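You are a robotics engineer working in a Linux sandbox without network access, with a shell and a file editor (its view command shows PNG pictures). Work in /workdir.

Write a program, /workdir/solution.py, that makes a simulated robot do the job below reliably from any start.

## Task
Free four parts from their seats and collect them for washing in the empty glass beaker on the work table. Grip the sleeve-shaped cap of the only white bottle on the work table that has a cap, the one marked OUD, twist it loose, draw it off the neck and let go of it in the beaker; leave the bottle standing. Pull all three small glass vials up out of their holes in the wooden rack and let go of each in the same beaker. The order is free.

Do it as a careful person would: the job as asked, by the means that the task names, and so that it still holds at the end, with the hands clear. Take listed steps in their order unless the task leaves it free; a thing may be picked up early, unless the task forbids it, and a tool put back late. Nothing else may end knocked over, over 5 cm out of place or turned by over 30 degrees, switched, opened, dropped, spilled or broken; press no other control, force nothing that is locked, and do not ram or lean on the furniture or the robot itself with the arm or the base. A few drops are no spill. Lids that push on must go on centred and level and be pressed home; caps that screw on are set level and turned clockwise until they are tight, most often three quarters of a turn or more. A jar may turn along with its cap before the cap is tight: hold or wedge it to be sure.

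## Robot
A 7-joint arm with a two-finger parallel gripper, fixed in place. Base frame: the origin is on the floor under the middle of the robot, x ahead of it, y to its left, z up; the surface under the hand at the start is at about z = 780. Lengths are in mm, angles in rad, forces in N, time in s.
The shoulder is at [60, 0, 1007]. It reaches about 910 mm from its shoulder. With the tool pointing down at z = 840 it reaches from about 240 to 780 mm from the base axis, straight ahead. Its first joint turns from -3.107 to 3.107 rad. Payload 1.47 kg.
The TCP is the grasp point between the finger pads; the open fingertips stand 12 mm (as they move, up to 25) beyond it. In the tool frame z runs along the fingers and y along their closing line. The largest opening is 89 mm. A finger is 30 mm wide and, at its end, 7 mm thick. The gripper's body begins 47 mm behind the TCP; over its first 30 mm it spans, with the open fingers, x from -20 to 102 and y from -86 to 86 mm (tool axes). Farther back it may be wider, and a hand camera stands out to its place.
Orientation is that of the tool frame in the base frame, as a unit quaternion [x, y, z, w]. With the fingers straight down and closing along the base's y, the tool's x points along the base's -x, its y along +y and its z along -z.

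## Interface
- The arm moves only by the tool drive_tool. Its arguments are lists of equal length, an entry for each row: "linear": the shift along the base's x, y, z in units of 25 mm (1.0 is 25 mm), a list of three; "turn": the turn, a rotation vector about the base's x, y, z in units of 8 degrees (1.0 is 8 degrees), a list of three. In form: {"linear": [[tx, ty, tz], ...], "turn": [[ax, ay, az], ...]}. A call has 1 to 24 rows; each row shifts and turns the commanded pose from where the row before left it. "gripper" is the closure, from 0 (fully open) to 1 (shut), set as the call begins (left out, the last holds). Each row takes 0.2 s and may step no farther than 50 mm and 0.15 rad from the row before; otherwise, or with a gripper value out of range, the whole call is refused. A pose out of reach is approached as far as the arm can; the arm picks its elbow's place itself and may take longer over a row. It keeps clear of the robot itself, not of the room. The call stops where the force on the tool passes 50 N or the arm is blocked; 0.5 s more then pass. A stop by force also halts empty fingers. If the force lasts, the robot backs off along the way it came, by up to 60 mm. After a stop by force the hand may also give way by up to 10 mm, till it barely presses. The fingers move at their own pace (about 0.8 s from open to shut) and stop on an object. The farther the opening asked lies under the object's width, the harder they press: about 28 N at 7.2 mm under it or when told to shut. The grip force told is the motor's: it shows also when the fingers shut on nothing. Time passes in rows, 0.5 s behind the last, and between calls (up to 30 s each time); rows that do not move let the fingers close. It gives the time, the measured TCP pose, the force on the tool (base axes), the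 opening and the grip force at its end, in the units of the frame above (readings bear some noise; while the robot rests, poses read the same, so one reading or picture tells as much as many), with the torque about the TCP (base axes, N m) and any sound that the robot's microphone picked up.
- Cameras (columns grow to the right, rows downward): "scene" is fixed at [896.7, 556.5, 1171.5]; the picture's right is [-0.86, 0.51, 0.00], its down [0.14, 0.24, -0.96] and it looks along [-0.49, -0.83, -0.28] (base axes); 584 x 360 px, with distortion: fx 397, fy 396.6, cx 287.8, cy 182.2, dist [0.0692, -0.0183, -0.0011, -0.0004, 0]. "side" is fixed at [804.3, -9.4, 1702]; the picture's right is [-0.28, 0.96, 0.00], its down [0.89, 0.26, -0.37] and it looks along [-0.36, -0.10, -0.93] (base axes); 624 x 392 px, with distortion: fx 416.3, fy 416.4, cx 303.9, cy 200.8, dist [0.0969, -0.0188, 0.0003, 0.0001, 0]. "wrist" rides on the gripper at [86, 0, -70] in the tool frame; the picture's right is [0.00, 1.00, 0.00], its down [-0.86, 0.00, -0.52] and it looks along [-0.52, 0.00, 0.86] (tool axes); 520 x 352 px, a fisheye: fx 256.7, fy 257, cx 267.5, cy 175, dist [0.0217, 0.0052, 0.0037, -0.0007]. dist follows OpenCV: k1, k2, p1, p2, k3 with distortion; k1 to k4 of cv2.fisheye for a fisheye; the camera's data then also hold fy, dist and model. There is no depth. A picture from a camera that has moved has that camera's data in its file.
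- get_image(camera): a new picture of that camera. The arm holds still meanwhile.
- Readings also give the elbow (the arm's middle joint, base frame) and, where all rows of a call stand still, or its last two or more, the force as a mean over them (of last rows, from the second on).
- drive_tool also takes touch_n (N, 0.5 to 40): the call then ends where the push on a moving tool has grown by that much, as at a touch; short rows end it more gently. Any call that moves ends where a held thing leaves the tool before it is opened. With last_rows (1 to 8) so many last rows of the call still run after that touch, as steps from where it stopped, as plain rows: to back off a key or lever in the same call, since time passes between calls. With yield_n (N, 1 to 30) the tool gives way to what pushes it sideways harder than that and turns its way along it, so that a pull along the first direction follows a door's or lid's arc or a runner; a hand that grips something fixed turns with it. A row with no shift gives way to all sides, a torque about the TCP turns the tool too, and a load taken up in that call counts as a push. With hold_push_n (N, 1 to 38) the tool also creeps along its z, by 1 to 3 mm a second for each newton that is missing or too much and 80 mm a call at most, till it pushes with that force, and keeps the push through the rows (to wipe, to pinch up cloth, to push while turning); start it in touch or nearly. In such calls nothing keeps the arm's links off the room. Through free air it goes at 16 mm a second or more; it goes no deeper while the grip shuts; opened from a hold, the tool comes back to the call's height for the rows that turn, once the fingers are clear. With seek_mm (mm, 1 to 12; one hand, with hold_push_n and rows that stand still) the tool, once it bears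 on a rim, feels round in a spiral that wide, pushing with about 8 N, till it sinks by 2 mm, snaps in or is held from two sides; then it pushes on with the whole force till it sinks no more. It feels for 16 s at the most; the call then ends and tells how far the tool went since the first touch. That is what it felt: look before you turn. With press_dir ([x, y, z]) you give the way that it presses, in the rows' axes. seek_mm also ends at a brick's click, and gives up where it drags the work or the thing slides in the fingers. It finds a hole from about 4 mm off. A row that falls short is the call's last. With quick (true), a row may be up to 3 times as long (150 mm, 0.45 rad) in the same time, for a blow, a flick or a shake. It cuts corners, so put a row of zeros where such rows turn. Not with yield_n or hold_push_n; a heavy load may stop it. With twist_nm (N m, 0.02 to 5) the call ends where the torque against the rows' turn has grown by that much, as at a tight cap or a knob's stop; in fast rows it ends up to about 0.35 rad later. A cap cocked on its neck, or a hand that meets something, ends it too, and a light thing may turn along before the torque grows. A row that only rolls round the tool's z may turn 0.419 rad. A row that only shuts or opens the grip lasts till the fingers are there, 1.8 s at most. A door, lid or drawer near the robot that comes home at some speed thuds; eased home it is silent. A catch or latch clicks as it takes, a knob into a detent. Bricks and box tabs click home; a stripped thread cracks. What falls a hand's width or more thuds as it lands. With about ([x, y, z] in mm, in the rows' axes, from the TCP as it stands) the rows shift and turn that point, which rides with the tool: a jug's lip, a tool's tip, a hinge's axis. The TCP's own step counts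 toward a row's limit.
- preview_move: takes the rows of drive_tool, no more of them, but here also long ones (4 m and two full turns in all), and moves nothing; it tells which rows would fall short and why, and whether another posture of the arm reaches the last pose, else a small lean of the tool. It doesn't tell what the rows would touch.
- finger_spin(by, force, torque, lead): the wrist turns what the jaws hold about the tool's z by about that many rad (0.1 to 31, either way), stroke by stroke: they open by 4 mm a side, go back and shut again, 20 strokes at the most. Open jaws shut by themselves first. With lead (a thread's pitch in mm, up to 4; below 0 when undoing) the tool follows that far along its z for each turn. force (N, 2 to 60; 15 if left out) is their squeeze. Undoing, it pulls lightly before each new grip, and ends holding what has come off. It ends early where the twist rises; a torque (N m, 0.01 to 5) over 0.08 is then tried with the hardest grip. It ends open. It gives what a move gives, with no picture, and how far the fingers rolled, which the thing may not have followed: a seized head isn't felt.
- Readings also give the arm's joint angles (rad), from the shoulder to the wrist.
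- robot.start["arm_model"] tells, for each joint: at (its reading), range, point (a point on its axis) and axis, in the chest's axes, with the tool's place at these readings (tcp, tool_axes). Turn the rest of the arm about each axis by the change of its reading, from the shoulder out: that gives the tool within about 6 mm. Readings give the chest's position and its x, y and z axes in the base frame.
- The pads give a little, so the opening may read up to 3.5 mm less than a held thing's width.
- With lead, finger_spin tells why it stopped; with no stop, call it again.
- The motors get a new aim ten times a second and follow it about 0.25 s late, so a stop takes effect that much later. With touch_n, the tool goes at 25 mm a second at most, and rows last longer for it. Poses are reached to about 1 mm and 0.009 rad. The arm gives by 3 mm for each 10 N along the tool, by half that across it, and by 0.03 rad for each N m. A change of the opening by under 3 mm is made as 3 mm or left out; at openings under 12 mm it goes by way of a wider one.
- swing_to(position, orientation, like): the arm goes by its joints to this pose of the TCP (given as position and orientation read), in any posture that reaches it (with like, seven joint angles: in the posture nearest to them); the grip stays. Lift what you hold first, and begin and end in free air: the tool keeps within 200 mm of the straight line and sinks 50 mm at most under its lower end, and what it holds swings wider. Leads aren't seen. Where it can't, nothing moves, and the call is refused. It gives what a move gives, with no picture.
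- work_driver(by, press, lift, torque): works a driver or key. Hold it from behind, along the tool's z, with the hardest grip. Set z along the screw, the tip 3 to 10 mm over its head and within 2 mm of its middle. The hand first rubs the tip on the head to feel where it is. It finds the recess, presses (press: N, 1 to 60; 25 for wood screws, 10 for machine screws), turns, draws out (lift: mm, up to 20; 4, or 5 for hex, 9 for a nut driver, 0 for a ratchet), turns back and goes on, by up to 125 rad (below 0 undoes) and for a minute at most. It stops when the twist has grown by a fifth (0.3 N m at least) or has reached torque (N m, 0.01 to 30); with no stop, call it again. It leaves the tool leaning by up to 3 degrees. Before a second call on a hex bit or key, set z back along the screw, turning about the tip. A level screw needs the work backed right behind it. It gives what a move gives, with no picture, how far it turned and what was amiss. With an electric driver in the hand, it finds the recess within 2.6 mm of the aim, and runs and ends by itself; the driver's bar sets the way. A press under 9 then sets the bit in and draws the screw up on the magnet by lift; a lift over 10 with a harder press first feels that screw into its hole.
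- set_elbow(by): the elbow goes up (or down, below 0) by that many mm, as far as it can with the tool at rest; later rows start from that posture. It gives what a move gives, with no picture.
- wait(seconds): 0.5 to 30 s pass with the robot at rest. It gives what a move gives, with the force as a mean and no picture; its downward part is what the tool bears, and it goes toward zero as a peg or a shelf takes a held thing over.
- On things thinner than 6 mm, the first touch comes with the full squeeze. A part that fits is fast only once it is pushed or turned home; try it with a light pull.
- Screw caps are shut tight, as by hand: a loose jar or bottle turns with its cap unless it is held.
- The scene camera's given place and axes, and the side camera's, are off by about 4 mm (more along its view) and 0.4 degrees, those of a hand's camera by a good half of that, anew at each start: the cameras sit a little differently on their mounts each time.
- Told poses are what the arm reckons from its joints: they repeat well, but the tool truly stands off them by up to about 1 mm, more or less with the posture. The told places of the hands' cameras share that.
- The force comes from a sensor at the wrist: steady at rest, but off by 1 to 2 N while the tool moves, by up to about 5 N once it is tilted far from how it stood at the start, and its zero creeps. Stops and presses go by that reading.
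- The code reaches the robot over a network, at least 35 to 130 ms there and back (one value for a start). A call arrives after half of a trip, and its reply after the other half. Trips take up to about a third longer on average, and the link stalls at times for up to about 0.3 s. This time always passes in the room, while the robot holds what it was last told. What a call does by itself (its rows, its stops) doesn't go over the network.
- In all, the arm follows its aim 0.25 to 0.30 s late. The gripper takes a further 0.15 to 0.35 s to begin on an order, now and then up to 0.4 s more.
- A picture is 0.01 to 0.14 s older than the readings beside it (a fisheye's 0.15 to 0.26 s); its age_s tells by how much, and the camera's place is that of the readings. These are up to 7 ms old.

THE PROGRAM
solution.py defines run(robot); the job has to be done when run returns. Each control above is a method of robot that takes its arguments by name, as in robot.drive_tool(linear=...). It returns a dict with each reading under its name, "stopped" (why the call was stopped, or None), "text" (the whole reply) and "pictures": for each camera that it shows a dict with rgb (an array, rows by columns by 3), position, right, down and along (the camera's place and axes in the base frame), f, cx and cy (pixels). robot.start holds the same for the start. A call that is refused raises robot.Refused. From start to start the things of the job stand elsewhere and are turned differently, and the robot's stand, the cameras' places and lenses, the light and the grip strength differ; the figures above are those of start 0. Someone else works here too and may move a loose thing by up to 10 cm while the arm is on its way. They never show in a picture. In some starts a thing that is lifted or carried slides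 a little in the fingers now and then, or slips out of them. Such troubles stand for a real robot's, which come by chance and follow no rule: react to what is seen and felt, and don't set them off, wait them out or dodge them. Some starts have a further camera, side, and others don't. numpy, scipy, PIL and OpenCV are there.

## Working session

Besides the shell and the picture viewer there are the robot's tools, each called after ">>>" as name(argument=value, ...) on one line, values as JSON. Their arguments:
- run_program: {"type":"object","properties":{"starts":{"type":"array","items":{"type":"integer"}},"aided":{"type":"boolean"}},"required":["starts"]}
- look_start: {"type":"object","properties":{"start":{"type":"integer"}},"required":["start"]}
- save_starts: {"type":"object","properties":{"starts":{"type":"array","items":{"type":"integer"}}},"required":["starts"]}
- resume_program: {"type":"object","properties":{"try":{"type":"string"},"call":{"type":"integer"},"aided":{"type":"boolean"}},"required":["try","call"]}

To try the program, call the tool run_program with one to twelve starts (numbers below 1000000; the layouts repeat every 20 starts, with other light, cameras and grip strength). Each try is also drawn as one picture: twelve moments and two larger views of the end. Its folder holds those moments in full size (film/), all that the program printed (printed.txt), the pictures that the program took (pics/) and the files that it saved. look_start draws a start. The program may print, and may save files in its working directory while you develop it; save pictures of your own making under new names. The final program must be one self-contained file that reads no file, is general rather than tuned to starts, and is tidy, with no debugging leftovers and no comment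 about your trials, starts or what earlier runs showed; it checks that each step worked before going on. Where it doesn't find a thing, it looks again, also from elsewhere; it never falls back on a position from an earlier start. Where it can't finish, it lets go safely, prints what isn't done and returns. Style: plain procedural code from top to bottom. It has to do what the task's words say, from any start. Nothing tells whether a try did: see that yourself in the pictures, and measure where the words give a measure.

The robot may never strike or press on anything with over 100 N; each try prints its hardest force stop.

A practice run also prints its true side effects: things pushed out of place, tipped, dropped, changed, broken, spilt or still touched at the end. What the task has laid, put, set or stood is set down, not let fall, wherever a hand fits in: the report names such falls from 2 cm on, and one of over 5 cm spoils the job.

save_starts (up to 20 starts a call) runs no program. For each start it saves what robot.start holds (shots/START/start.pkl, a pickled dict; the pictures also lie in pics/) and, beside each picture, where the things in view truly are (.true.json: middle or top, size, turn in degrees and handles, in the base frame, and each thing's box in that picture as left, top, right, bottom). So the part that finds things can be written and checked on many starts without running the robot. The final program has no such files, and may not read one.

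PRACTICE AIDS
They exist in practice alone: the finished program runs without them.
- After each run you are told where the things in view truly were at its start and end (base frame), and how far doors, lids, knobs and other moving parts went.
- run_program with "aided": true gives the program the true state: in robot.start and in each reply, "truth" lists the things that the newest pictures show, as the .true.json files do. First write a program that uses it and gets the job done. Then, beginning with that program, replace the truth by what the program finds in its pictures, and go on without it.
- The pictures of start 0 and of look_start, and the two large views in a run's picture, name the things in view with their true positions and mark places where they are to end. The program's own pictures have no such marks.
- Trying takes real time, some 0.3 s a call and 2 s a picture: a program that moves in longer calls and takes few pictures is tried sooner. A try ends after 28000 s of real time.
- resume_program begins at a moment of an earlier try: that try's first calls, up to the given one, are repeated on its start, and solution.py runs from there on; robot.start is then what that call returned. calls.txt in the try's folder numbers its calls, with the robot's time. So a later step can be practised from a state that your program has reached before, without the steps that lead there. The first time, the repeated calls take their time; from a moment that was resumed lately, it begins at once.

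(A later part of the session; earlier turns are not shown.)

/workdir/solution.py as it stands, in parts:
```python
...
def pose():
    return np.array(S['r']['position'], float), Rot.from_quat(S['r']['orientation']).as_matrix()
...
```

View /workdir/pics/a.png

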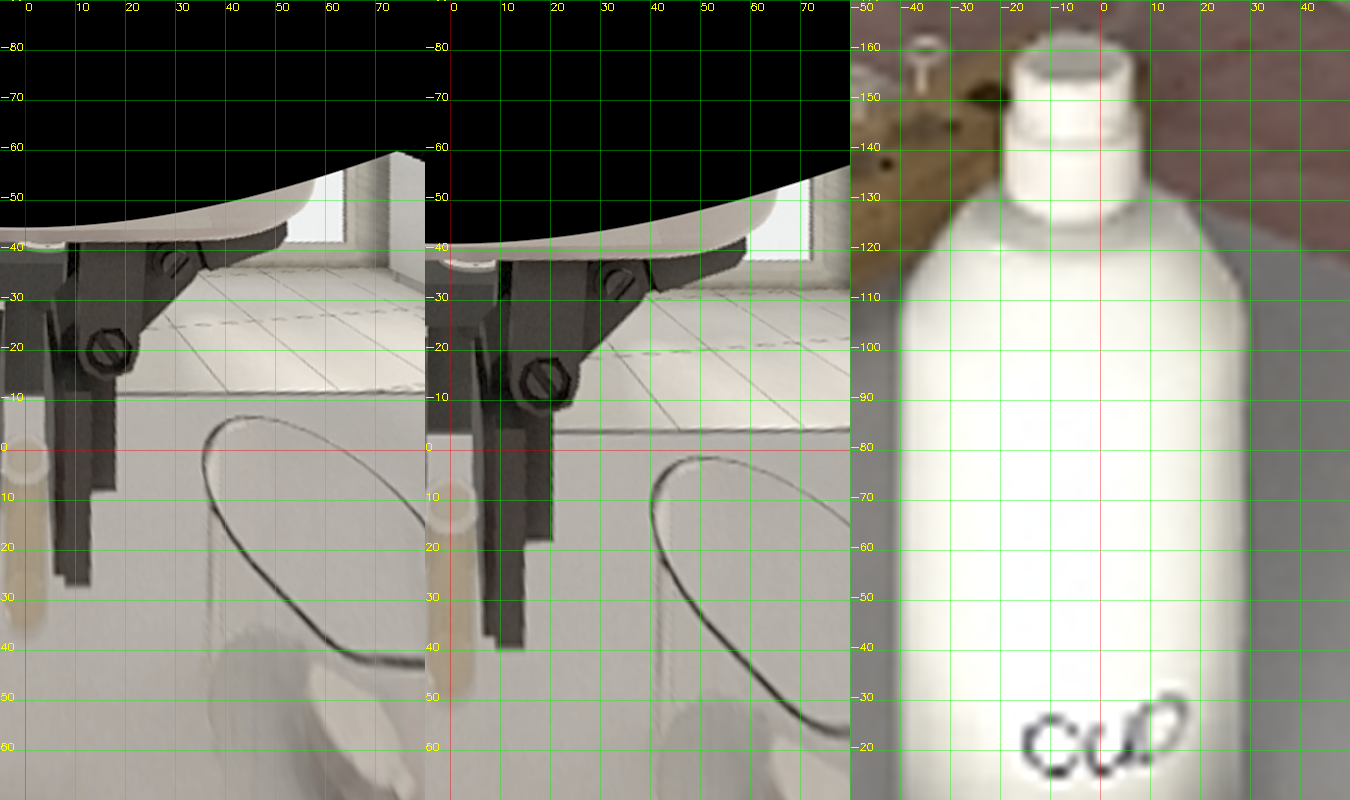

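```bash
cd /workdir; cat > dev/p0_head.py <<'E'
"""Pull three vials from their rack, unscrew the bottle's cap and let go of all four in the beaker.

Lengths are in mm, angles in rad and forces in N, in the base frame unless said otherwise.
"""
import cv2
import numpy as np
from scipy.optimize import least_squares
from scipy.spatial.transform import Rotation

UP = np.array([0.0, 0.0, 1.0])
TABLE = 780.0

# Shapes of the things; outlines are (radius, height over the table).
BOTTLE_OUTLINE = np.array([(34.5, 2), (34.5, 102), (32, 110), (26, 118), (18, 124), (14, 130),
                           (14, 144), (12.3, 145), (12.3, 155)])
CAP_FOOT, CAP_TOP = TABLE + 130, TABLE + 155
BEAKER_RADIUS, BEAKER_RIM = 34.7, TABLE + 94.5
RACK_SIZE = np.array([168.0, 40.0, 20.0])
RACK_HOLES = 26.0 * (np.arange(6) - 2.5)
VIAL_RADIUS, VIAL_LENGTH, VIAL_TOP = 6.0, 36.0, TABLE + 42
VIAL_COUNT = 3

# The arm and its hand.
FULL_OPENING = 89.0
WRIST_BACK, WRIST_SIDE, WRIST_REACH = 247.0, 76.0, 636.0
JOINT_STIFFNESS = np.array([1500.0, 1500.0, 1000.0, 1000.0, 1000.0, 800.0, 800.0]) * 1e3
TOOL_GIVE = np.array([0.15, 0.15, 0.3])
TRAVEL_HEIGHT = CAP_TOP + 75
E
cat > dev/p1_motion.py <<'E'


# ---------------------------------------------------------------- moving

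def at_height(point, z):
    return np.array([point[0], point[1], z], float)


def turn_matrix(vector):
    return Rotation.from_rotvec(vector).as_matrix()


def hand_axes(heading, lean=0.0):
    """Tool axes with the camera's side toward the heading and the fingers leaning that way."""
    return Rotation.from_euler('ZYX', [heading, -lean, np.pi]).as_matrix()


def measured_pose(job):
    reading = job['reading']
    return np.array(reading['position'], float), Rotation.from_quat(reading['orientation']).as_matrix()


def bearing(job, point):
    return np.arctan2(point[1] - job['shoulder'][1], point[0] - job['shoulder'][0])


def heading_of(axes):
    return np.arctan2(axes[0, 1], -axes[1, 1])


def wrap(angle):
    return (angle + np.pi) % (2 * np.pi) - np.pi


def in_reach(job, position, axes):
    way = position - WRIST_BACK * axes[:, 2] - job['shoulder']
    along = way @ axes[:, 2]
    across = np.linalg.norm(way - along * axes[:, 2])
    return np.hypot(across - WRIST_SIDE, along) < WRIST_REACH


def leaned_to_reach(job, position, axes):
    """The axes, leaned outward by as little as it takes to reach the position."""
    hinge = hand_axes(bearing(job, position))[:, 1]
    for extra in np.arange(0.0, 1.1, 0.03):
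        leaned = turn_matrix(hinge * extra) @ axes
        if in_reach(job, position, leaned):
            break
    return leaned


def follow(job, poses, still=0, **options):
    """Drive through the poses, one a row. Gives False if the move was stopped."""
    poses = list(poses)
    poses += [poses[-1] if poses else job['aim']] * still
    for first in range(0, len(poses), 24):
        linear, turn = [], []
        for position, axes in poses[first:first + 24]:
            linear.append(((position - job['aim'][0]) / 25).tolist())
            turn.append((Rotation.from_matrix(axes @ job['aim'][1].T).as_rotvec() / np.radians(8)).tolist())
            job['aim'] = position, axes
        job['reading'] = job['robot'].drive_tool(linear=linear, turn=turn, **options)
        trace(job)  #DEV
        if job['reading']['stopped']:
            job['aim'] = measured_pose(job)
            return False
    return True


def move(job, position, axes=None, step=30.0, **options):
    """Go straight to a pose; the wrist rolls the way that keeps it off its joint's ends."""
    start, start_axes = job['aim']
    axes = start_axes if axes is None else axes
    first, last = bearing(job, start), bearing(job, position)
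    roll = last + wrap(heading_of(axes) - last) - first - wrap(heading_of(start_axes) - first)
    tilt = Rotation.from_matrix(turn_matrix(-roll * UP) @ axes @ start_axes.T).as_rotvec()
    rows = int(max(np.linalg.norm(position - start) / step, (abs(roll) + np.linalg.norm(tilt)) / 0.14)) + 1
    shares = np.arange(1, rows + 1) / rows
    poses = [(start + s * (position - start), turn_matrix(s * roll * UP) @ turn_matrix(s * tilt) @ start_axes)
             for s in shares]
    return follow(job, poses, **options)


def trim(job):
    """In free air, take out what the tool stands off its aim."""
    aim = job['aim']
    position, axes = measured_pose(job)
    if np.linalg.norm(position - aim[0]) > 1.0 or Rotation.from_matrix(axes @ aim[1].T).magnitude() > 0.012:
        job['aim'] = position, axes
        move(job, *aim, step=3.0)


def set_opening(job, width):
    """Open or shut the fingers and give the opening that they come to."""
    follow(job, [], still=3, gripper=float(np.clip(1 - width / FULL_OPENING, 0, 1)))
    return job['reading']['opening']


def rise(job, step=20.0):
    position, axes = job['aim']
    if position[2] > TRAVEL_HEIGHT - 5:
        return True
    top = at_height(position, TRAVEL_HEIGHT)
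    return move(job, top, leaned_to_reach(job, top, axes), step)


def travel(job, position, axes, **options):
    """Go over everything on the table to a place above the position."""
    top = at_height(position, max(position[2], TRAVEL_HEIGHT))
    return rise(job) and move(job, top, leaned_to_reach(job, top, axes), **options)


def unwind(job, position, axes):
    """Swing to a pose in the plain posture: elbow up, wrist in the middle of its range."""
    like = [float(bearing(job, position)), -0.5, 0.0, 1.8, 0.0, 1.2, 0.0]
    job['reading'] = job['robot'].swing_to(position=position.tolist(), like=like,
                                           orientation=Rotation.from_matrix(axes).as_quat().tolist())
    trace(job)  #DEV
    job['aim'] = measured_pose(job)


# ---------------------------------------------------------------- room for the hand

def finger_tip(opening):
    """How far the fingertips stand beyond the TCP."""
    return np.sqrt(55 ** 2 - (opening / 2 - 9) ** 2) - 30


def hand_boxes(opening):
    """One half of the hand as boxes in the tool frame: x, |y| and z, each from and to."""
    pad, tip = opening / 2, finger_tip(opening)
    return np.array([(-15, 15, pad, pad + 7, tip - 17, tip),
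                     (-15, 15, pad, pad + 13, tip - 39, tip - 17),
                     (-16, 16, pad, pad + 18, tip - 50, tip - 39),
                     (-16, 16, 0, pad + 32, tip - 72, tip - 50),
                     (-8, 8, 0, min(pad + 54, 87), -95, tip - 60),
                     (-28, 28, 0, 60, -90, -47),
                     (-42, 42, 0, 60, -290, -90),
                     (-58, -30, 0, 24, -122, -80),
                     (35, 80, 0, 6, -130, -85),
                     (70, 113, 0, 16, -105, -62)], float)


def clearance(points, position, axes, opening):
    """The least distance from the points to the hand, on its way straight down to the pose."""
    if not len(points):
        return np.inf
    boxes = hand_boxes(opening)
    local = np.concatenate([(points - position - lift * UP) @ axes for lift in (0, 12, 30, 60)])
    local[:, 1] = np.abs(local[:, 1])
    outside = np.maximum(np.maximum(boxes[:, ::2] - local[:, None], local[:, None] - boxes[:, 1::2]), 0)
    return np.sqrt((outside ** 2).sum(-1).min())


def ring(centre, radius, z, count):
    angles = np.arange(count) * 2 * np.pi / count
    return np.stack([centre[0] + radius * np.cos(angles), centre[1] + radius * np.sin(angles), np.full(count, z)], 1)


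def bottle_points(job):
    heights = np.array([30, 55, 80, 102, 110, 118, 130, 144, 155])
    radii = np.interp(heights, BOTTLE_OUTLINE[:, 1], BOTTLE_OUTLINE[:, 0])
    return np.concatenate([ring(job['bottle'], r, TABLE + h, 18) for r, h in zip(radii, heights)])


def beaker_points(job):
    return np.concatenate([ring(job['beaker'], BEAKER_RADIUS + 3, BEAKER_RIM - d, 24) for d in (0, 20, 40, 60)])


def plan_vial_grip(job, vial, others, rack_heading):
    """The pose for gripping a racked vial that best keeps the hand off its neighbours."""
    tall = np.concatenate([bottle_points(job), beaker_points(job)])
    tall = tall[np.linalg.norm(tall[:, :2] - vial, axis=1) < 200]
    small = np.array([ring(other, VIAL_RADIUS, VIAL_TOP, 10) for other in others]).reshape(-1, 3)
    plans = []
    for swing in np.radians(np.arange(-180, 180, 15)):
        heading = rack_heading + swing
        roll = abs(wrap(heading - bearing(job, vial)))
        for lean in np.radians([22, 32, 10, 0, -22]):
            axes = hand_axes(heading, lean)
            for shift in (0.0, 5.0, -5.0):
                depth = 17.0 - 15 * abs(np.sin(lean)) - shift * np.sin(lean)
                position = at_height(vial, VIAL_TOP - min(depth, 14.0)) - axes @ [shift, 0, finger_tip(12)]
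                if roll < 2.5 and in_reach(job, position + 40 * UP, axes):
                    cost = 2 * roll + 3 * abs(np.sin(swing)) + 10 * abs(lean - 0.38) + 0.3 * abs(shift) - 0.3 * depth
                    plans.append((cost, position, axes))
    best = np.inf, None
    for cost, position, axes in sorted(plans, key=lambda plan: plan[0]):
        if cost >= best[0]:
            break
        gaps = clearance(tall, position, axes, 24), clearance(small, position, axes, 24)
        cost += 2 * max(0, 20 - gaps[0]) + 8 * max(0, 5 - gaps[1])
        if cost < best[0] and gaps[0] > 3 and gaps[1] > 1:
            best = cost, (position, axes)
            job['gaps'] = gaps  #DEV
    return best[1]


def plan_release(job, opening, depth):
    """The pose with the fingertips that deep in the beaker and the hand well off the bottle."""
    bottle = bottle_points(job)
    mouth = at_height(job['beaker'], BEAKER_RIM - depth / 3)
    best = np.inf, None
    for roll in np.radians(np.arange(-140, 141, 20)):
        axes = hand_axes(bearing(job, mouth) + roll)
        axes = leaned_to_reach(job, at_height(mouth, BEAKER_RIM + 60), axes)
        position = mouth + axes[:, 2] * (2 * depth / 3 - finger_tip(opening))
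        gap = clearance(bottle, position, axes, opening)
        cost = 3 * abs(roll) + max(0, 30 - gap) + 100 * abs(axes[2, 1])
        if cost < best[0]:
            best = cost, (position, axes)
            job['gaps'] = gap  #DEV
    return best[1]


def cap_grip(centre, height, heading, lean):
    """The pose in which the fingers' ends cross the cap's axis at that height."""
    axes = hand_axes(heading, lean)
    shift = min(11.0, 17 * np.sin(lean))
    return at_height(centre, height) - axes @ [-shift, 0, finger_tip(26)], axes


def plan_strokes(job):
    """The lean and the range of headings that turn the cap farthest in one stroke."""
    centre, plans = job['bottle'], []
    ahead = bearing(job, centre)
    for lean in np.radians([0, 15, 25, 35, 45, 55]):
        half = 0.0
        while half < 1.9 and in_reach(job, *cap_grip(centre, CAP_FOOT + 20, ahead + half + 0.05, lean)):
            half += 0.05
        plans.append((half - 0.45 * lean if half > 0 else -9 + lean, lean, ahead - half, ahead + half))
    return max(plans)[1:]


# ---------------------------------------------------------------- pressing

def wrench(job):
    """Force and torque (N mm) on the tool, as rows in the tool's axes."""
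    reading = job['reading']
    force = reading.get('mean force', reading['ft_force'])
    return np.array([force, 1e3 * np.array(reading['wrist_torque'])]) @ measured_pose(job)[1]


def load(job, tare):
    """Force and torque (N mm) on the tool beyond the tare."""
    return (wrench(job) - tare) @ measured_pose(job)[1].T


def arm_give(job):
    """How far the tool shifts (rows 0-2) and turns (rows 3-5) for each newton on it."""
    model = job['robot'].start['arm_model']
    points = np.array(model['point'] + [model['tcp']], float)
    joints = np.array(model['axis'], float)
    for i, change in enumerate(np.array(job['reading']['joint angles']) - model['at']):
        turn = turn_matrix(joints[i] * change)
        points[i + 1:] = (points[i + 1:] - points[i]) @ turn.T + points[i]
        joints[i + 1:] = joints[i + 1:] @ turn.T
    jacobian = np.hstack([np.cross(joints, points[-1] - points[:-1]), joints]).T
    give = jacobian / JOINT_STIFFNESS @ jacobian[:3].T
    axes = job['aim'][1]
    give[:3] += axes * TOOL_GIVE @ axes.T
    return give
E
cat > dev/p3_aided_job.py <<'E'


import pickle, sys
np.set_printoptions(precision=2, suppress=True, linewidth=170)
KNOWN = ('mean force','time_s','position','orientation','ft_force','wrist_torque','opening','finger_force','joint','elbow','chest')
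LOG = []
def upd(job, r):
    for t in r.get('truth') or []:
        if t['name'] in ('beaker', 'perfume stock bottle', 'bottle cap', 'vial rack'):
            c = np.array(t.get('centre', t.get('top')))
            old = job['truth'].get(t['name'])
            if old is not None and t['name'] != 'bottle cap' and np.linalg.norm(c - old['c']) > 8:
                print('!! MOVED', t['name'], old['c'], c, 'at', job['reading']['time_s'], job['reading']['position'])
            job['truth'][t['name']] = dict(t, c=c)
    job['vials'] = [t for t in r.get('truth') or [] if t['name'] == 'glass vial']
def trace(job):
    r = job['reading']
    upd(job, r)
    names = [sys._getframe(i).f_code.co_name for i in (1, 2, 3)]
    LOG.append(dict(kind='move', by=names, aim=job['aim'], r={k: v for k, v in r.items() if k not in ('pictures',)}))
    extra = [l for l in r['text'].split('\n') if not l.startswith(KNOWN)]
    if extra or r['stopped']:
        print('  ##', names, r['time_s'], r['position'], r['opening'], extra or r['stopped'])
def picture(job, tag, cam='wrist'):
    r = job['robot'].get_image(camera=cam)
    upd(job, r)
    LOG.append(dict(kind='pic', tag=tag, pic=r['pictures'][cam], truth=r.get('truth'), known=dict(job['truth']), pose=measured_pose(job), opening=job['reading']['opening']))
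    for k, n in (('bottle', 'perfume stock bottle'), ('beaker', 'beaker')):
        if n in job['truth']: job[k] = job['truth'][n]['c'][:2].copy()
    return r['pictures'][cam]

def press(job, tare, push, tolerance=8.0):
    for _ in range(7):
        force, torque = load(job, tare)
        position, axes = measured_pose(job)
        lever = position - at_height(job['bottle'], TABLE)
        moment = torque + np.cross(lever, force)
        off = np.array([-moment[1], moment[0], 0.0])
        c, b = job['truth']['bottle cap'], job['truth']['perfume stock bottle']
        print('   press', push, 'F', force, 'T', torque / 1e3, 'cop', off[:2] / max(force[2], 5), 'z', position[2], 'cap', c['yaw'], c['c'][2], 'bot', b['yaw'], b['tilt'], b['c'][:2])
        if abs(force[2] - push) < 3 and np.linalg.norm(off) < tolerance * max(push, 12):
            return True
        change = -off / lever[2] * -1 * -1
        change = off / lever[2] * 0.7 + UP * np.clip(push - force[2], -25, 18)
        shift = -arm_give(job) @ change
        position, axes = job['aim']
        if not move(job, position + shift[:3], turn_matrix(shift[3:]) @ axes, step=3.0, still=3):
            return False
    return False

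def twist(job, angle, pace):
    position, axes = job['aim']
    real, real_axes = measured_pose(job)
    lever = real - at_height(job['bottle'], real[2])
    bend = axes @ real_axes.T
    rows = int(abs(angle) / pace) + 1
    turns = [turn_matrix(UP * angle * (i + 1) / rows) for i in range(rows)]
    return follow(job, [(position + t @ lever - lever, bend @ t @ real_axes) for t in turns], still=3)

def deliver(job, opening, depth):
    position, axes = plan_release(job, opening, depth)
    if not travel(job, position, axes): return False
    picture(job, 'beaker_hover')
    position, axes = plan_release(job, opening, depth)
    if not travel(job, position, axes): return False
    if not move(job, position - axes[:, 2] * (depth + 45), axes, 15): return False
    picture(job, 'beaker_near')
    position, axes = plan_release(job, opening, depth)
    move(job, position - axes[:, 2] * (depth + 45), axes, 15); trim(job)
    if not move(job, position, axes, 5, touch_n=3):
        move(job, job['aim'][0] + 3 * UP)
    print('release', job['reading']['position'], job['reading']['opening'], 'gap', round(job['gaps']))
    set_opening(job, job['reading']['opening'] + 7)
    move(job, position - axes[:, 2] * (depth + 30), axes, 10)
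    picture(job, 'beaker_after')
    return True

def lost(job):
    p = job['aim'][0]
    job['reading'] = job['robot'].wait(seconds=2); trace(job)
    for d in (0.0, 0.9, -0.9):
        a = hand_axes(bearing(job, p) + d, 0.45)
        travel(job, at_height(p, TRAVEL_HEIGHT) - 60 * at_height(a[:, 0], 0), a, gripper=0.0)
        picture(job, 'lost')
    print('!! LOST at', p, [(v['centre'], v['tilt']) for v in job['vials']], job['truth']['bottle cap']['c'], job['truth']['bottle cap']['tilt'])

def work(job):
    unwind(job, np.array([400., 0, 1150]), hand_axes(0, 0.8))
    picture(job, 'survey')
    for y, h in ((-260, -0.1), (260, 0.1)):
        move(job, np.array([400., y, 1150]), hand_axes(h, 0.8), 45)
        picture(job, 'survey')
    rack = job['truth']['vial rack']['c'][:2]
    for k in range(3):
        travel(job, at_height(rack - [70, 0], TRAVEL_HEIGHT), hand_axes(0, 0.5), gripper=0.0)
        picture(job, 'rack')
        rack = job['truth']['vial rack']['c'][:2]
        vs = sorted([np.array(v['centre'][:2]) for v in job['vials'] if abs(v['centre'][2] - 804) < 2 and np.linalg.norm(v['centre'][:2] - rack) < 70], key=lambda v: v[0])
        if not vs: print('no vials', job['vials']); break
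        position, axes = plan_vial_grip(job, vs[0], vs[1:], 0.0)
        print('vial', vs[0], 'heading', round(np.degrees(heading_of(axes))), 'lean', round(np.degrees(np.arcsin(axes[2, 0]))), np.array(job['gaps']))
        travel(job, position, axes, gripper=1 - 24 / 89)
        move(job, position + 35 * UP, axes, 20); trim(job)
        picture(job, 'vial_near')
        if np.linalg.norm(job['truth']['vial rack']['c'][:2] - rack) > 3: continue
        move(job, position, axes, 5, touch_n=3)
        print('  grip', set_opening(job, 0), job['reading']['finger_force'], job['reading']['mean force'])
        if not (move(job, position + 25 * UP, axes, 5) and deliver(job, 19, 45)): lost(job)
    lean, first, last = plan_strokes(job)
    for d in (0.7, -0.7):
        a = hand_axes(bearing(job, job['bottle']) + d, max(0.5, lean + 0.3))
        travel(job, at_height(job['bottle'], CAP_TOP) - a @ [0, 0, 110], a, gripper=0.0)
        picture(job, 'bottle')
    turned = 0
    while turned < 7.2:
        lean, first, last = plan_strokes(job)
        print('stroke', np.degrees([lean, first, last]), turned)
        position, axes = cap_grip(job['bottle'], CAP_FOOT + (4 if turned == 0 else 9), first, lean)
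        if turned == 0:
            travel(job, position, axes, gripper=1 - 50 / 89)
            move(job, position + 45 * UP, leaned_to_reach(job, position + 45 * UP, axes), 10)
            picture(job, 'cap_near')
            lean, first, last = plan_strokes(job)
            position, axes = cap_grip(job['bottle'], CAP_FOOT + 4, first, lean)
            move(job, position + 45 * UP, leaned_to_reach(job, position + 45 * UP, axes), 10)
            move(job, position, axes, 5, touch_n=3)
        else:
            follow(job, [cap_grip(job['bottle'], CAP_FOOT + 9, h, lean) for h in np.linspace(last, first, int((last - first) / 0.12) + 2)])
        trim(job)
        picture(job, 'cap_grip')
        follow(job, [], still=4); tare = wrench(job)
        print('  grip', set_opening(job, 0), job['reading']['finger_force'])
        left = last - first
        while left > 0.01:
            tight = turned < 0.6
            press(job, tare, 38 if tight else 18, 6 if tight else 12)
            a = min(left, 0.15 if tight else 0.7)
            twist(job, a, 0.04 if tight else 0.1)
            left -= a; turned += a
        press(job, tare, 0, 20)
        if turned < 7.2: set_opening(job, 44)
    position, axes = job['aim']
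    move(job, position + 7 * UP, axes, 2, still=4)
    print('lift', load(job, tare)[0], job['reading']['opening'])
    if load(job, tare)[0][2] < -1.5:
        print('!! NOT FREE'); move(job, position, axes, 2); set_opening(job, 50); rise(job); return
    if not (move(job, position + 25 * UP, axes, 4) and deliver(job, 33, 36)): lost(job)
    rise(job)
    picture(job, 'end')
    print('END', [(np.array(v['centre']) - job['truth']['beaker']['c'], v['tilt']) for v in job['vials']], job['truth']['bottle cap']['c'] - job['truth']['beaker']['c'])

def run(robot):
    job = dict(robot=robot, reading=robot.start, truth={})
    job['shoulder'] = np.array(robot.start['chest position']) + robot.start['arm_model']['point'][0]
    job['aim'] = measured_pose(job)
    upd(job, robot.start)
    LOG.append(dict(kind='start', start=robot.start))
    try:
        work(job)
    finally:
        pickle.dump(LOG, open('log.pkl', 'wb'))
E
cat dev/p0_head.py dev/p1_motion.py dev/p3_aided_job.py > solution.py
```

```text
(no output)
```

>>> run_program(starts=[2], aided=true)

```text
start 2: the program crashed; ended at 10 s after 6 calls; force stops 0; side effects: none; picture: runs/010_start2/film.png
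truly, at the start (base frame, mm): perfume stock bottle middle [856.0, -49.0, 853.0], turned 179.0 degrees; beaker top [532.0, -112.0, 784.0], turned 138.0 degrees; glass vial middle [625.0, 150.0, 804.0], turned 90.0 degrees; glass vial middle [703.0, 150.0, 804.0], turned 90.0 degrees; glass vial middle [677.0, 150.0, 804.0], turned 90.0 degrees; lab beaker middle [533.0, -113.0, 827.0], turned 138.0 degrees
truly, at the end (base frame, mm): perfume stock bottle middle [856.0, -49.0, 853.0], turned 179.0 degrees; beaker top [532.0, -112.0, 784.0], turned 138.0 degrees; glass vial middle [625.0, 150.0, 804.0], turned 90.0 degrees; glass vial middle [703.0, 150.0, 804.0], turned 90.0 degrees; glass vial middle [677.0, 150.0, 804.0], turned 90.0 degrees
Traceback (most recent call last):
  File "solution.py", line 449, in run
    work(job)
    ~~~~^^^^^
  File "solution.py", line 383, in work
    rack = job['truth']['vial rack']['c'][:2]
           ~~~~~~~~~~~~^^^^^^^^^^^^^
KeyError: 'vial rack'
```

```bash
cd /workdir; d=$(ls -d runs/* | tail -1); ls -la $d; head -42 $d/printed.txt | cut -c1-200
```

```text
total 4416
drwxr-xr-x  4 agent agent    4096 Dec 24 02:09 .
drwxr-xr-x 11 agent agent    4096 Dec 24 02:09 ..
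-rw-r--r--  1 agent agent     109 Jan  1  1970 calls.txt
drwxr-xr-x  2 agent agent    4096 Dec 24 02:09 film
-rw-r--r--  1 agent agent  888930 Jan  1  1970 film.png
-rw-r--r--  1 agent agent 3576412 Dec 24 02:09 log.pkl
drwxr-xr-x  2 agent agent    4096 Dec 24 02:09 pics
-rw-r--r--  1 agent agent     464 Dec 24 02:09 printed.txt
-rw-r--r--  1 agent agent   20679 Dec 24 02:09 solution.py
Traceback (most recent call last):
  File "solution.py", line 449, in run
    work(job)
    ~~~~^^^^^
  File "solution.py", line 383, in work
    rack = job['truth']['vial rack']['c'][:2]
           ~~~~~~~~~~~~^^^^^^^^^^^^^
KeyError: 'vial rack'
```

```bash
cd /workdir; python3 - <<'E'
s=open('dev/p3_aided_job.py').read()
s=s.replace("""    job['vials'] = [t for t in r.get('truth') or [] if t['name'] == 'glass vial']
""","""    job['vials'] = [t for t in r.get('truth') or [] if t['name'] == 'glass vial']
    if 'vial rack' not in job['truth'] and len(job['vials']) == 3:
        job['truth']['vial rack'] = dict(c=np.array(min(v['centre'] for v in job['vials'])) + [65, 0, -14])
""")
s=s.replace("""c, b = job['truth']['bottle cap'], job['truth']['perfume stock bottle']""","""b = job['truth']['perfume stock bottle']; c = job['truth'].get('bottle cap', b)""")
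open('dev/p3_aided_job.py','w').write(s)
E
cat dev/p0_head.py dev/p1_motion.py dev/p3_aided_job.py > solution.py
```

```text
(no output)
```

>>> run_program(starts=[2], aided=true)

```text
start 2: the program ran to its end; ended at 343 s after 210 calls; force stops 0; side effects: bottle oud/cap tipped; picture: runs/011_start2/film.png
truly, at the start (base frame, mm): perfume stock bottle middle [856.0, -49.0, 853.0], turned 179.0 degrees; beaker top [532.0, -112.0, 784.0], turned 138.0 degrees; glass vial middle [625.0, 150.0, 804.0], turned 90.0 degrees; glass vial middle [703.0, 150.0, 804.0], turned 90.0 degrees; glass vial middle [677.0, 150.0, 804.0], turned 90.0 degrees; lab beaker middle [533.0, -113.0, 827.0], turned 138.0 degrees
truly, at the end (base frame, mm): perfume stock bottle middle [848.0, -73.0, 853.0], turned -155.0 degrees; beaker top [532.0, -112.0, 784.0], turned 138.0 degrees; glass vial middle [519.0, -104.0, 802.0], turned 59.0 degrees; glass vial middle [550.0, -116.0, 802.0], turned 148.0 degrees; lab beaker middle [534.0, -113.0, 827.0], turned 138.0 degrees; bottle cap middle [530.0, -129.0, 797.0], turned -142.0 degrees; vial rack middle [690.0, 150.0, 790.0], turned 0.0 degrees
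[ 0.18 -0.11  0.02] cop [35.29 50.15] z 943.7 cap -85.0 926.0 bot -155.0 1 [847. -73.]
  ## ['follow', 'move', 'press'] 314.5 [833.2, -92.4, 946.0] 24.9 ['stops so far: 1']
   press 0 F [-1.01 -1.04  0.57] T [ 0.13 -0.06  0.02] cop [44.72 58.23] z 946.0 cap -85.0 928.0 bot -155.0 1 [847. -73.]
  ## ['follow', 'move', 'press'] 315.9 [833.4, -93.8, 945.4] 24.9 ['stops so far: 1']
   press 0 F [-1.06 -1.04  0.16] T [ 0.17 -0.07 -0.  ] cop [49.23 68.07] z 945.4 cap -85.0 928.0 bot -155.0 2 [847. -74.]
  ## ['follow', 'move', 'press'] 317.3 [832.1, -95.1, 946.0] 24.9 ['stops so far: 1']
   press 0 F [-0.86 -0.95  0.3 ] T [ 0.15 -0.04  0.04] cop [36.31 60.4 ] z 946.0 cap -85.0 928.0 bot -155.0 2 [846. -75.]
  ## ['follow', 'move', 'press'] 318.7 [832.4, -96.5, 945.8] 24.9 ['stops so far: 1']
   press 0 F [-1.01 -1.12  0.45] T [ 0.13 -0.03  0.05] cop [39.03 61.2 ] z 945.8 cap -85.0 928.0 bot -155.0 3 [846. -76.]
  ## ['follow', 'move', 'press'] 320.1 [831.7, -96.9, 947.0] 24.9 ['stops so far: 1']
  ## ['follow', 'move', 'work'] 322.4 [831.8, -97.1, 953.4] 24.9 ['stops so far: 1']
lift [-0.98 -1.15  0.59] 24.9
  ## ['follow', 'move', 'work'] 324.0 [831.7, -97.9, 971.3] 24.9 ['stops so far: 1']
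  ## ['follow', 'move', 'rise'] 325.0 [831.6, -97.5, 1010.5] 24.9 ['stops so far: 1']
  ## ['follow', 'move', 'travel'] 329.0 [530.5, -112.4, 1011.0] 24.9 ['stops so far: 1']
  ## ['follow', 'move', 'travel'] 329.9 [530.8, -112.3, 1011.2] 24.9 ['stops so far: 1']
  ## ['follow', 'move', 'deliver'] 331.5 [531.2, -112.0, 944.7] 24.9 ['stops so far: 1']
  ## ['follow', 'move', 'deliver'] 332.4 [531.0, -112.2, 945.0] 24.9 ['stops so far: 1']
  ## ['follow', 'move', 'trim'] 333.2 [532.3, -112.4, 943.9] 24.9 ['stops so far: 1']
  ## ['follow', 'move', 'deliver'] 337.2 [531.9, -112.0, 876.5] 24.9 ['stops so far: 1', "stopped in row 16: the force on the tool changed by as much as was asked; the commanded pose now lies on the row's line, as far along as the tool got"]
  ## ['follow', 'move', 'deliver'] 338.0 [532.0, -111.3, 879.6] 24.9 ['stops so far: 1']
release [532.0, -111.3, 879.6] 24.9 gap 179
  ## ['follow', 'set_opening', 'deliver'] 339.6 [532.0, -111.5, 879.6] 31.7 ['stops so far: 1']
  ## ['follow', 'move', 'deliver'] 341.2 [531.9, -111.9, 929.4] 31.7 ['stops so far: 1']
  ## ['follow', 'move', 'rise'] 342.9 [532.4, -111.5, 1010.1] 31.7 ['stops so far: 1']
END [(array([-13.,   8.,  18.]), 37), (array([ 18., -17.,  18.]), 180), (array([18., -4., 18.]), 152)] [ -2. -17.  13.]
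```

```bash
cd /workdir; d=$(ls -d runs/* | tail -1); head -42 $d/printed.txt | cut -c1-200
```

```text
vial [625. 150.] heading 0 lean 22 [  inf 34.74]
  grip 12.1 27.2 [-0.06, -0.49, 0.11]
release [532.6, -112.6, 855.7] 12.1 gap 191
vial [677. 150.] heading 0 lean 22 [  inf 12.27]
  grip 12.1 28.1 [-0.09, -0.71, 0.2]
  ## ['follow', 'move', 'deliver'] 70.4 [531.6, -110.7, 869.2] 12.1 ["stopped in row 18: the force on the tool changed by as much as was asked; the commanded pose now lies on the row's line, as far al
release [531.4, -110.9, 871.8] 12.1 gap 191
vial [703. 150.] heading 0 lean 22 [inf inf]
  grip 12.1 27.4 [-0.3, -0.49, 0.42]
  ## ['follow', 'move', 'deliver'] 103.2 [532.5, -112.2, 870.1] 12.1 ["stopped in row 18: the force on the tool changed by as much as was asked; the commanded pose now lies on the row's line, as far a
release [532.0, -112.1, 873.1] 12.1 gap 191
stroke [ 55.   -60.82  53.77] 0
  grip 26.8 28.0
   press 38 F [-0.26 -0.08  0.02] T [-0.04 -0.03 -0.02] cop [14.13 -5.44] z 936.9 cap 179.0 922.0 bot 179.0 0 [856. -49.]
   press 38 F [-1.11  0.02 13.97] T [-0.05 -0.12 -0.03] cop [13.96  8.94] z 936.7 cap 179.0 922.0 bot 179.0 0 [856. -49.]
   press 38 F [-0.59  0.86 27.87] T [-0.22 -0.28 -0.08] cop [ 6.27 -0.  ] z 936.6 cap 179.0 922.0 bot 179.0 0 [856. -49.]
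   press 38 F [-0.96  1.21 36.01] T [-0.29 -0.37 -0.06] cop [ 7.32 -0.44] z 936.3 cap 179.0 922.0 bot 179.0 0 [856. -49.]
   press 38 F [-1.    1.42 37.32] T [-0.32 -0.41 -0.06] cop [ 8.13 -1.66] z 936.2 cap 179.0 922.0 bot 179.0 0 [856. -49.]
   press 38 F [-0.97  1.37 37.34] T [-0.32 -0.42 -0.05] cop [ 8.27 -1.44] z 936.2 cap 179.0 922.0 bot 179.0 0 [856. -49.]
   press 38 F [ 0.86  0.48 38.29] T [-0.31 -0.44 -0.06] cop [0.84 2.8 ] z 936.1 cap 179.0 922.0 bot 179.0 0 [856. -49.]
   press 38 F [ 2.64  0.28 36.6 ] T [-0.31 -0.58 -0.21] cop [-4.59  1.72] z 936.0 cap -173.0 922.0 bot 179.0 0 [856. -49.]
   press 38 F [ 1.95  0.38 34.59] T [-0.2  -0.61 -0.12] cop [-2.18  2.16] z 936.2 cap -164.0 922.0 bot 180.0 0 [856. -49.]
  ## ['follow', 'move', 'press'] 146.7 [845.8, -39.2, 936.3] 26.4 ['stops so far: 1', 'stopped in row 4: the arm was blocked; the commanded pose is now the measured one']
  ## ['follow', 'twist', 'work'] 148.7 [844.9, -39.2, 936.2] 26.4 ['stops so far: 1']
   press 38 F [0.17 0.58 2.63] T [0.17 0.   0.09] cop [-11.89  21.23] z 936.2 cap -155.0 923.0 bot -171.0 0 [857. -47.]
  ## ['follow', 'move', 'press'] 150.9 [844.8, -39.4, 936.1] 26.4 ['stops so far: 1']
   press 38 F [-0.96  1.64 16.49] T [ 0.04 -0.16  0.15] cop [ 7.37 -3.42] z 936.1 cap -155.0 922.0 bot -171.0 0 [857. -47.]
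  ## ['follow', 'move', 'press'] 153.2 [844.9, -39.3, 936.0] 26.4 ['stops so far: 1']
   press 38 F [-1.79  1.31 29.86] T [-0.02 -0.42 -0.  ] cop [12.2   2.27] z 936.0 cap -155.0 922.0 bot -171.0 0 [857. -48.]
  ## ['follow', 'move', 'press'] 155.0 [844.7, -39.4, 935.9] 26.4 ['stops so far: 1']
   press 38 F [-0.98  2.14 36.19] T [-0.03 -0.46  0.06] cop [ 5.52 -0.43] z 935.9 cap -155.0 922.0 bot -171.0 0 [857. -48.]
  ## ['follow', 'twist', 'work'] 157.0 [843.3, -41.4, 935.9] 26.4 ['stops so far: 1']
   press 18 F [ 0.05  2.6  36.03] T [ 0.11 -0.55  0.07] cop [ 2.4  -0.46] z 935.9 cap -146.0 922.0 bot -171.0 0 [857. -48.]
  ## ['follow', 'move', 'press'] 159.4 [843.4, -41.7, 936.0] 26.4 ['stops so far: 1']
   press 18 F [ 0.24  2.16 21.82] T [ 0.05 -0.45  0.12] cop [ 6.35 -6.11] z 936.0 cap -146.0 923.0 bot -171.0 0 [857. -48.]
  ## ['follow', 'move', 'press'] 161.1 [843.2, -41.8, 936.0] 26.4 ['stops so far: 1']
   press 18 F [ 0.89  2.06 18.91] T [ 0.02 -0.51  0.15] cop [ 6.88 -9.  ] z 936.0 cap -146.0 923.0 bot -171.0 0 [857. -48.]
  ## ['follow', 'twist', 'work'] 163.7 [842.3, -51.8, 936.4] 26.4 ['stops so far: 1']
   press 18 F [-0.01  0.8  19.2 ] T [ 0.14 -0.46  0.12] cop [10.39 -1.8 ] z 936.4 cap -106.0 923.0 bot -170.0 0 [857. -48.]
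  ## ['follow', 'twist', 'work'] 166.3 [847.7, -60.2, 936.9] 26.4 ['stops so far: 1']
   press 0 F [ 4.47 -1.51 19.38] T [ 0.24 -0.49 -0.11] cop [-19.07  13.19] z 936.9 cap -65.0 923.0 bot -170.0 0 [856. -48.]
  ## ['follow', 'move', 'press'] 168.7 [847.2, -60.4, 936.8] 26.4 ['stops so far: 1']
```

```bash
cd /workdir; grep -v "stops so far: 1'\]$" runs/011_start2/printed.txt | sed -n 33,75p | cut -c1-150; cat > dev/fitk.py <<'E'
import sys,pickle; sys.path.insert(0,'dev')
exec(open('dev/p0_head.py').read()+open('dev/p1_motion.py').read())
np.set_printoptions(precision=2, suppress=True, linewidth=170)
L=pickle.load(open(sys.argv[1]+'/log.pkl','rb'))
print([ (t['name'],t['centre'],t['tilt']) for t in L[-1]['truth'] if t['name']=='bottle cap'])
class R: start=L[0]['start']
for e in L:
    if e['kind']=='move' and 'press' in e['by'] and e['r']['time_s']<148:
        job=dict(robot=R,reading=e['r'],aim=e['aim'])
        p,A=measured_pose(job); F=np.array(e['r'].get('mean force',e['r']['ft_force']))
        print(e['r']['time_s'],F,p-e['aim'][0],Rotation.from_matrix(A@e['aim'][1].T).as_rotvec()*100,(arm_give(job)@F)*[1,1,1,100,100,100],e['r']['joint angles'])
E
python3 dev/fitk.py runs/011_start2
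```

```text
   press 0 F [ 0.71 -0.49  4.39] T [ 0.18 -0.39 -0.1 ] cop [48.48 40.37] z 936.8 cap -65.0 923.0 bot -170.0 0 [855. -48.]
   press 0 F [-0.87 -0.13  1.06] T [ 0.24 -0.24 -0.04] cop [73.7  48.26] z 937.0 cap -65.0 923.0 bot -168.0 0 [854. -50.]
   press 0 F [-0.97 -0.48  0.42] T [ 0.2  -0.22 -0.05] cop [73.97 52.94] z 937.0 cap -65.0 923.0 bot -167.0 0 [854. -51.]
   press 0 F [-0.98 -1.35  0.25] T [ 0.06 -0.05 -0.04] cop [40.8  52.88] z 937.3 cap -66.0 924.0 bot -168.0 1 [852. -52.]
   press 0 F [-0.97 -1.22  0.42] T [ 0.05 -0.02 -0.03] cop [34.35 46.19] z 937.3 cap -66.0 924.0 bot -167.0 1 [853. -54.]
   press 0 F [-1.01 -1.3   0.37] T [ 0.07 -0.05 -0.04] cop [41.49 52.74] z 937.2 cap -66.0 924.0 bot -167.0 0 [852. -54.]
stroke [ 55.   -60.82  53.77] 1.9999999999999998
  grip 27.3 28.0
   press 18 F [-0.47 -0.38  0.6 ] T [-0.07  0.02 -0.04] cop [10.75  0.61] z 942.6 cap -65.0 924.0 bot -167.0 2 [855. -53.]
   press 18 F [-2.71 -0.69 16.1 ] T [-0.18 -0.12 -0.06] cop [32.32 13.64] z 942.3 cap -65.0 924.0 bot -167.0 2 [855. -54.]
   press 18 F [-2.46 -0.41 16.87] T [-0.17 -0.2  -0.06] cop [32.22 11.19] z 942.1 cap -65.0 924.0 bot -167.0 2 [854. -54.]
   press 18 F [-2.34  0.08 17.7 ] T [-0.14 -0.32 -0.04] cop [35.39  7.65] z 941.8 cap -65.0 924.0 bot -167.0 2 [854. -54.]
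   press 18 F [-1.95  0.28 17.7 ] T [-0.14 -0.37 -0.09] cop [34.49  5.74] z 941.8 cap -65.0 924.0 bot -167.0 1 [854. -55.]
   press 18 F [-1.94  0.81 17.75] T [-0.13 -0.42 -0.03] cop [36.77  1.52] z 941.6 cap -65.0 924.0 bot -167.0 1 [854. -55.]
   press 18 F [-1.86  0.92 18.59] T [-0.14 -0.47 -0.02] cop [36.11  0.12] z 941.3 cap -65.0 924.0 bot -167.0 1 [853. -55.]
   press 18 F [-2.15 -0.97 15.76] T [ 0.09 -0.31  0.08] cop [26.54 22.02] z 941.2 cap -27.0 924.0 bot -166.0 0 [853. -55.]
   press 18 F [-2.9   0.62 17.97] T [ 0.11 -0.32  0.12] cop [28.71  6.67] z 941.2 cap -27.0 924.0 bot -166.0 0 [853. -55.]
   press 18 F [ 0.62  0.16 17.69] T [ 0.12 -0.36  0.14] cop [-0.73 11.49] z 941.2 cap -27.0 924.0 bot -166.0 0 [853. -55.]
   press 18 F [-1.11 -0.83 17.48] T [ 0.02 -0.41  0.1 ] cop [18.5   2.69] z 941.6 cap 13.0 924.0 bot -166.0 0 [853. -55.]
   press 18 F [-0.45 -0.79 18.43] T [-0.01 -0.43  0.08] cop [11.86  0.23] z 941.6 cap 13.0 924.0 bot -166.0 0 [852. -55.]
   press 18 F [-0.46 -0.81 18.39] T [ 0.03 -0.43  0.12] cop [12.01  2.6 ] z 941.6 cap 13.0 924.0 bot -166.0 0 [852. -55.]
   press 18 F [-0.6  -0.82 18.38] T [ 0.02 -0.45  0.12] cop [14.31  2.19] z 941.6 cap 13.0 924.0 bot -166.0 0 [852. -55.]
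   press 18 F [ 1.6  -0.64 17.26] T [ 0.03 -0.46  0.12] cop [-3.98  1.44] z 941.6 cap 13.0 924.0 bot -166.0 0 [852. -55.]
   press 0 F [ 1.9  -2.65 18.25] T [ 0.14 -0.51 -0.12] cop [ 1.75 16.11] z 942.0 cap 47.0 924.0 bot -166.0 0 [852. -55.]
   press 0 F [ 0.53 -1.25  4.56] T [ 0.03 -0.28 -0.04] cop [29.74 32.89] z 942.3 cap 47.0 924.0 bot -165.0 0 [851. -55.]
   press 0 F [-0.58 -0.55  1.46] T [ 0.15 -0.2  -0.02] cop [55.86 42.86] z 942.8 cap 47.0 925.0 bot -164.0 1 [850. -56.]
   press 0 F [-0.52 -0.6   1.23] T [ 0.12 -0.15 -0.  ] cop [44.28 39.08] z 942.8 cap 47.0 925.0 bot -164.0 1 [850. -56.]
   press 0 F [-0.79 -1.12 -0.97] T [ 0.03 -0.03  0.02] cop [34.47 46.28] z 942.9 cap 47.0 925.0 bot -165.0 1 [849. -57.]
   press 0 F [-1.41 -1.32  0.31] T [ 0.04 -0.06 -0.04] cop [57.37 49.73] z 942.9 cap 47.0 925.0 bot -165.0 1 [849. -59.]
   press 0 F [-0.98 -0.98  0.37] T [ 0.07 -0.07 -0.01] cop [45.18 44.38] z 942.9 cap 47.0 925.0 bot -165.0 1 [849. -59.]
stroke [ 55.   -61.27  53.32] 4.0
  grip 26.0 28.3
   press 18 F [-0.12 -0.03  0.42] T [ 0.01 -0.1  -0.  ] cop [23.57  4.39] z 942.8 cap 45.0 925.0 bot -166.0 1 [851. -60.]
   press 18 F [-2.46  0.09 15.37] T [-0.   -0.21 -0.02] cop [33.85 15.81] z 942.4 cap 46.0 925.0 bot -166.0 1 [851. -60.]
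   press 18 F [-2.71  0.5  17.73] T [-0.07 -0.23 -0.03] cop [31.63  7.67] z 942.4 cap 45.0 924.0 bot -166.0 0 [850. -60.]
   press 18 F [-2.93  1.35 18.08] T [-0.04 -0.22 -0.04] cop [32.33  1.48] z 942.4 cap 45.0 924.0 bot -166.0 0 [851. -60.]
   press 18 F [-1.58  1.51 17.64] T [-0.07 -0.28 -0.06] cop [22.93 -2.15] z 942.1 cap 46.0 924.0 bot -166.0 0 [850. -60.]
   press 18 F [-1.52  1.38 17.62] T [-0.06 -0.27 -0.06] cop [21.86 -0.48] z 942.1 cap 46.0 924.0 bot -166.0 0 [850. -60.]
   press 18 F [ 0.79  1.43 17.55] T [-0.08 -0.33 -0.03] cop [ 3.88 -2.23] z 942.1 cap 46.0 924.0 bot -166.0 0 [850. -60.]
   press 18 F [-3.34  0.97 16.86] T [ 0.12 -0.27  0.15] cop [32.52  3.75] z 942.6 cap 86.0 924.0 bot -165.0 0 [850. -61.]
   press 18 F [-0.51  0.94 17.26] T [ 0.11 -0.37  0.17] cop [10.24  3.53] z 942.5 cap 86.0 924.0 bot -165.0 0 [850. -61.]
   press 18 F [-1.62 -0.16 17.46] T [ 0.07 -0.38  0.11] cop [21.25 -1.08] z 943.1 cap 126.0 925.0 bot -165.0 0 [850. -61.]
   press 18 F [-1.74 -0.89 18.47] T [ 0.07 -0.33  0.15] cop [17.56  5.06] z 943.1 cap 126.0 925.0 bot -165.0 0 [850. -61.]
[('bottle cap', [530.0, -129.0, 797.0], 180)]
132.4 [ 0.02 -0.82 14.  ] [ 0.52  1.01 12.6 ] [-1.16 -2.02  0.83] [ 0.48 -0.22 10.25 -0.45 -0.99  0.05] [0.604, 1.527, -1.621, 0.815, 0.778, 1.037, 1.049]
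134.6 [ 0.54  0.02 27.9 ] [ 1.49  2.31 25.77] [-1.8  -3.48  1.15] [ 1.23  1.18 20.56 -0.87 -2.    0.31] [0.602, 1.527, -1.62, 0.813, 0.775, 1.035, 1.052]
136.4 [ 0.17  0.37 36.05] [ 2.08  2.98 32.96] [-2.38 -5.01  0.85] [ 1.52  1.86 26.63 -1.11 -2.57  0.42] [0.606, 1.531, -1.62, 0.819, 0.773, 1.028, 1.059]
137.8 [ 0.13  0.58 37.36] [ 2.54  3.1  34.37] [-2.66 -4.84  0.7 ] [ 1.57  2.08 27.55 -1.15 -2.65  0.45] [0.599, 1.531, -1.621, 0.805, 0.768, 1.037, 1.065]
139.2 [ 0.16  0.53 37.38] [ 2.88  2.98 34.92] [-2.69 -4.91  0.73] [ 1.57  2.04 27.57 -1.15 -2.66  0.45] [0.599, 1.531, -1.621, 0.805, 0.768, 1.037, 1.065]
140.7 [ 1.99 -0.36 38.33] [ 3.13  2.9  35.35] [-2.86 -5.22  0.71] [ 1.99  1.42 28.33 -1.2  -2.76  0.42] [0.604, 1.532, -1.621, 0.812, 0.768, 1.033, 1.066]
146.7 [ 1.81 -0.27 37.61] [ 3.57  2.96 38.27] [-2.3  -5.87  0.86] [ 2.06  1.7  30.05 -1.1  -3.35  0.53] [0.803, 1.477, -1.484, 1.255, 1.005, 0.611, 0.569]
```

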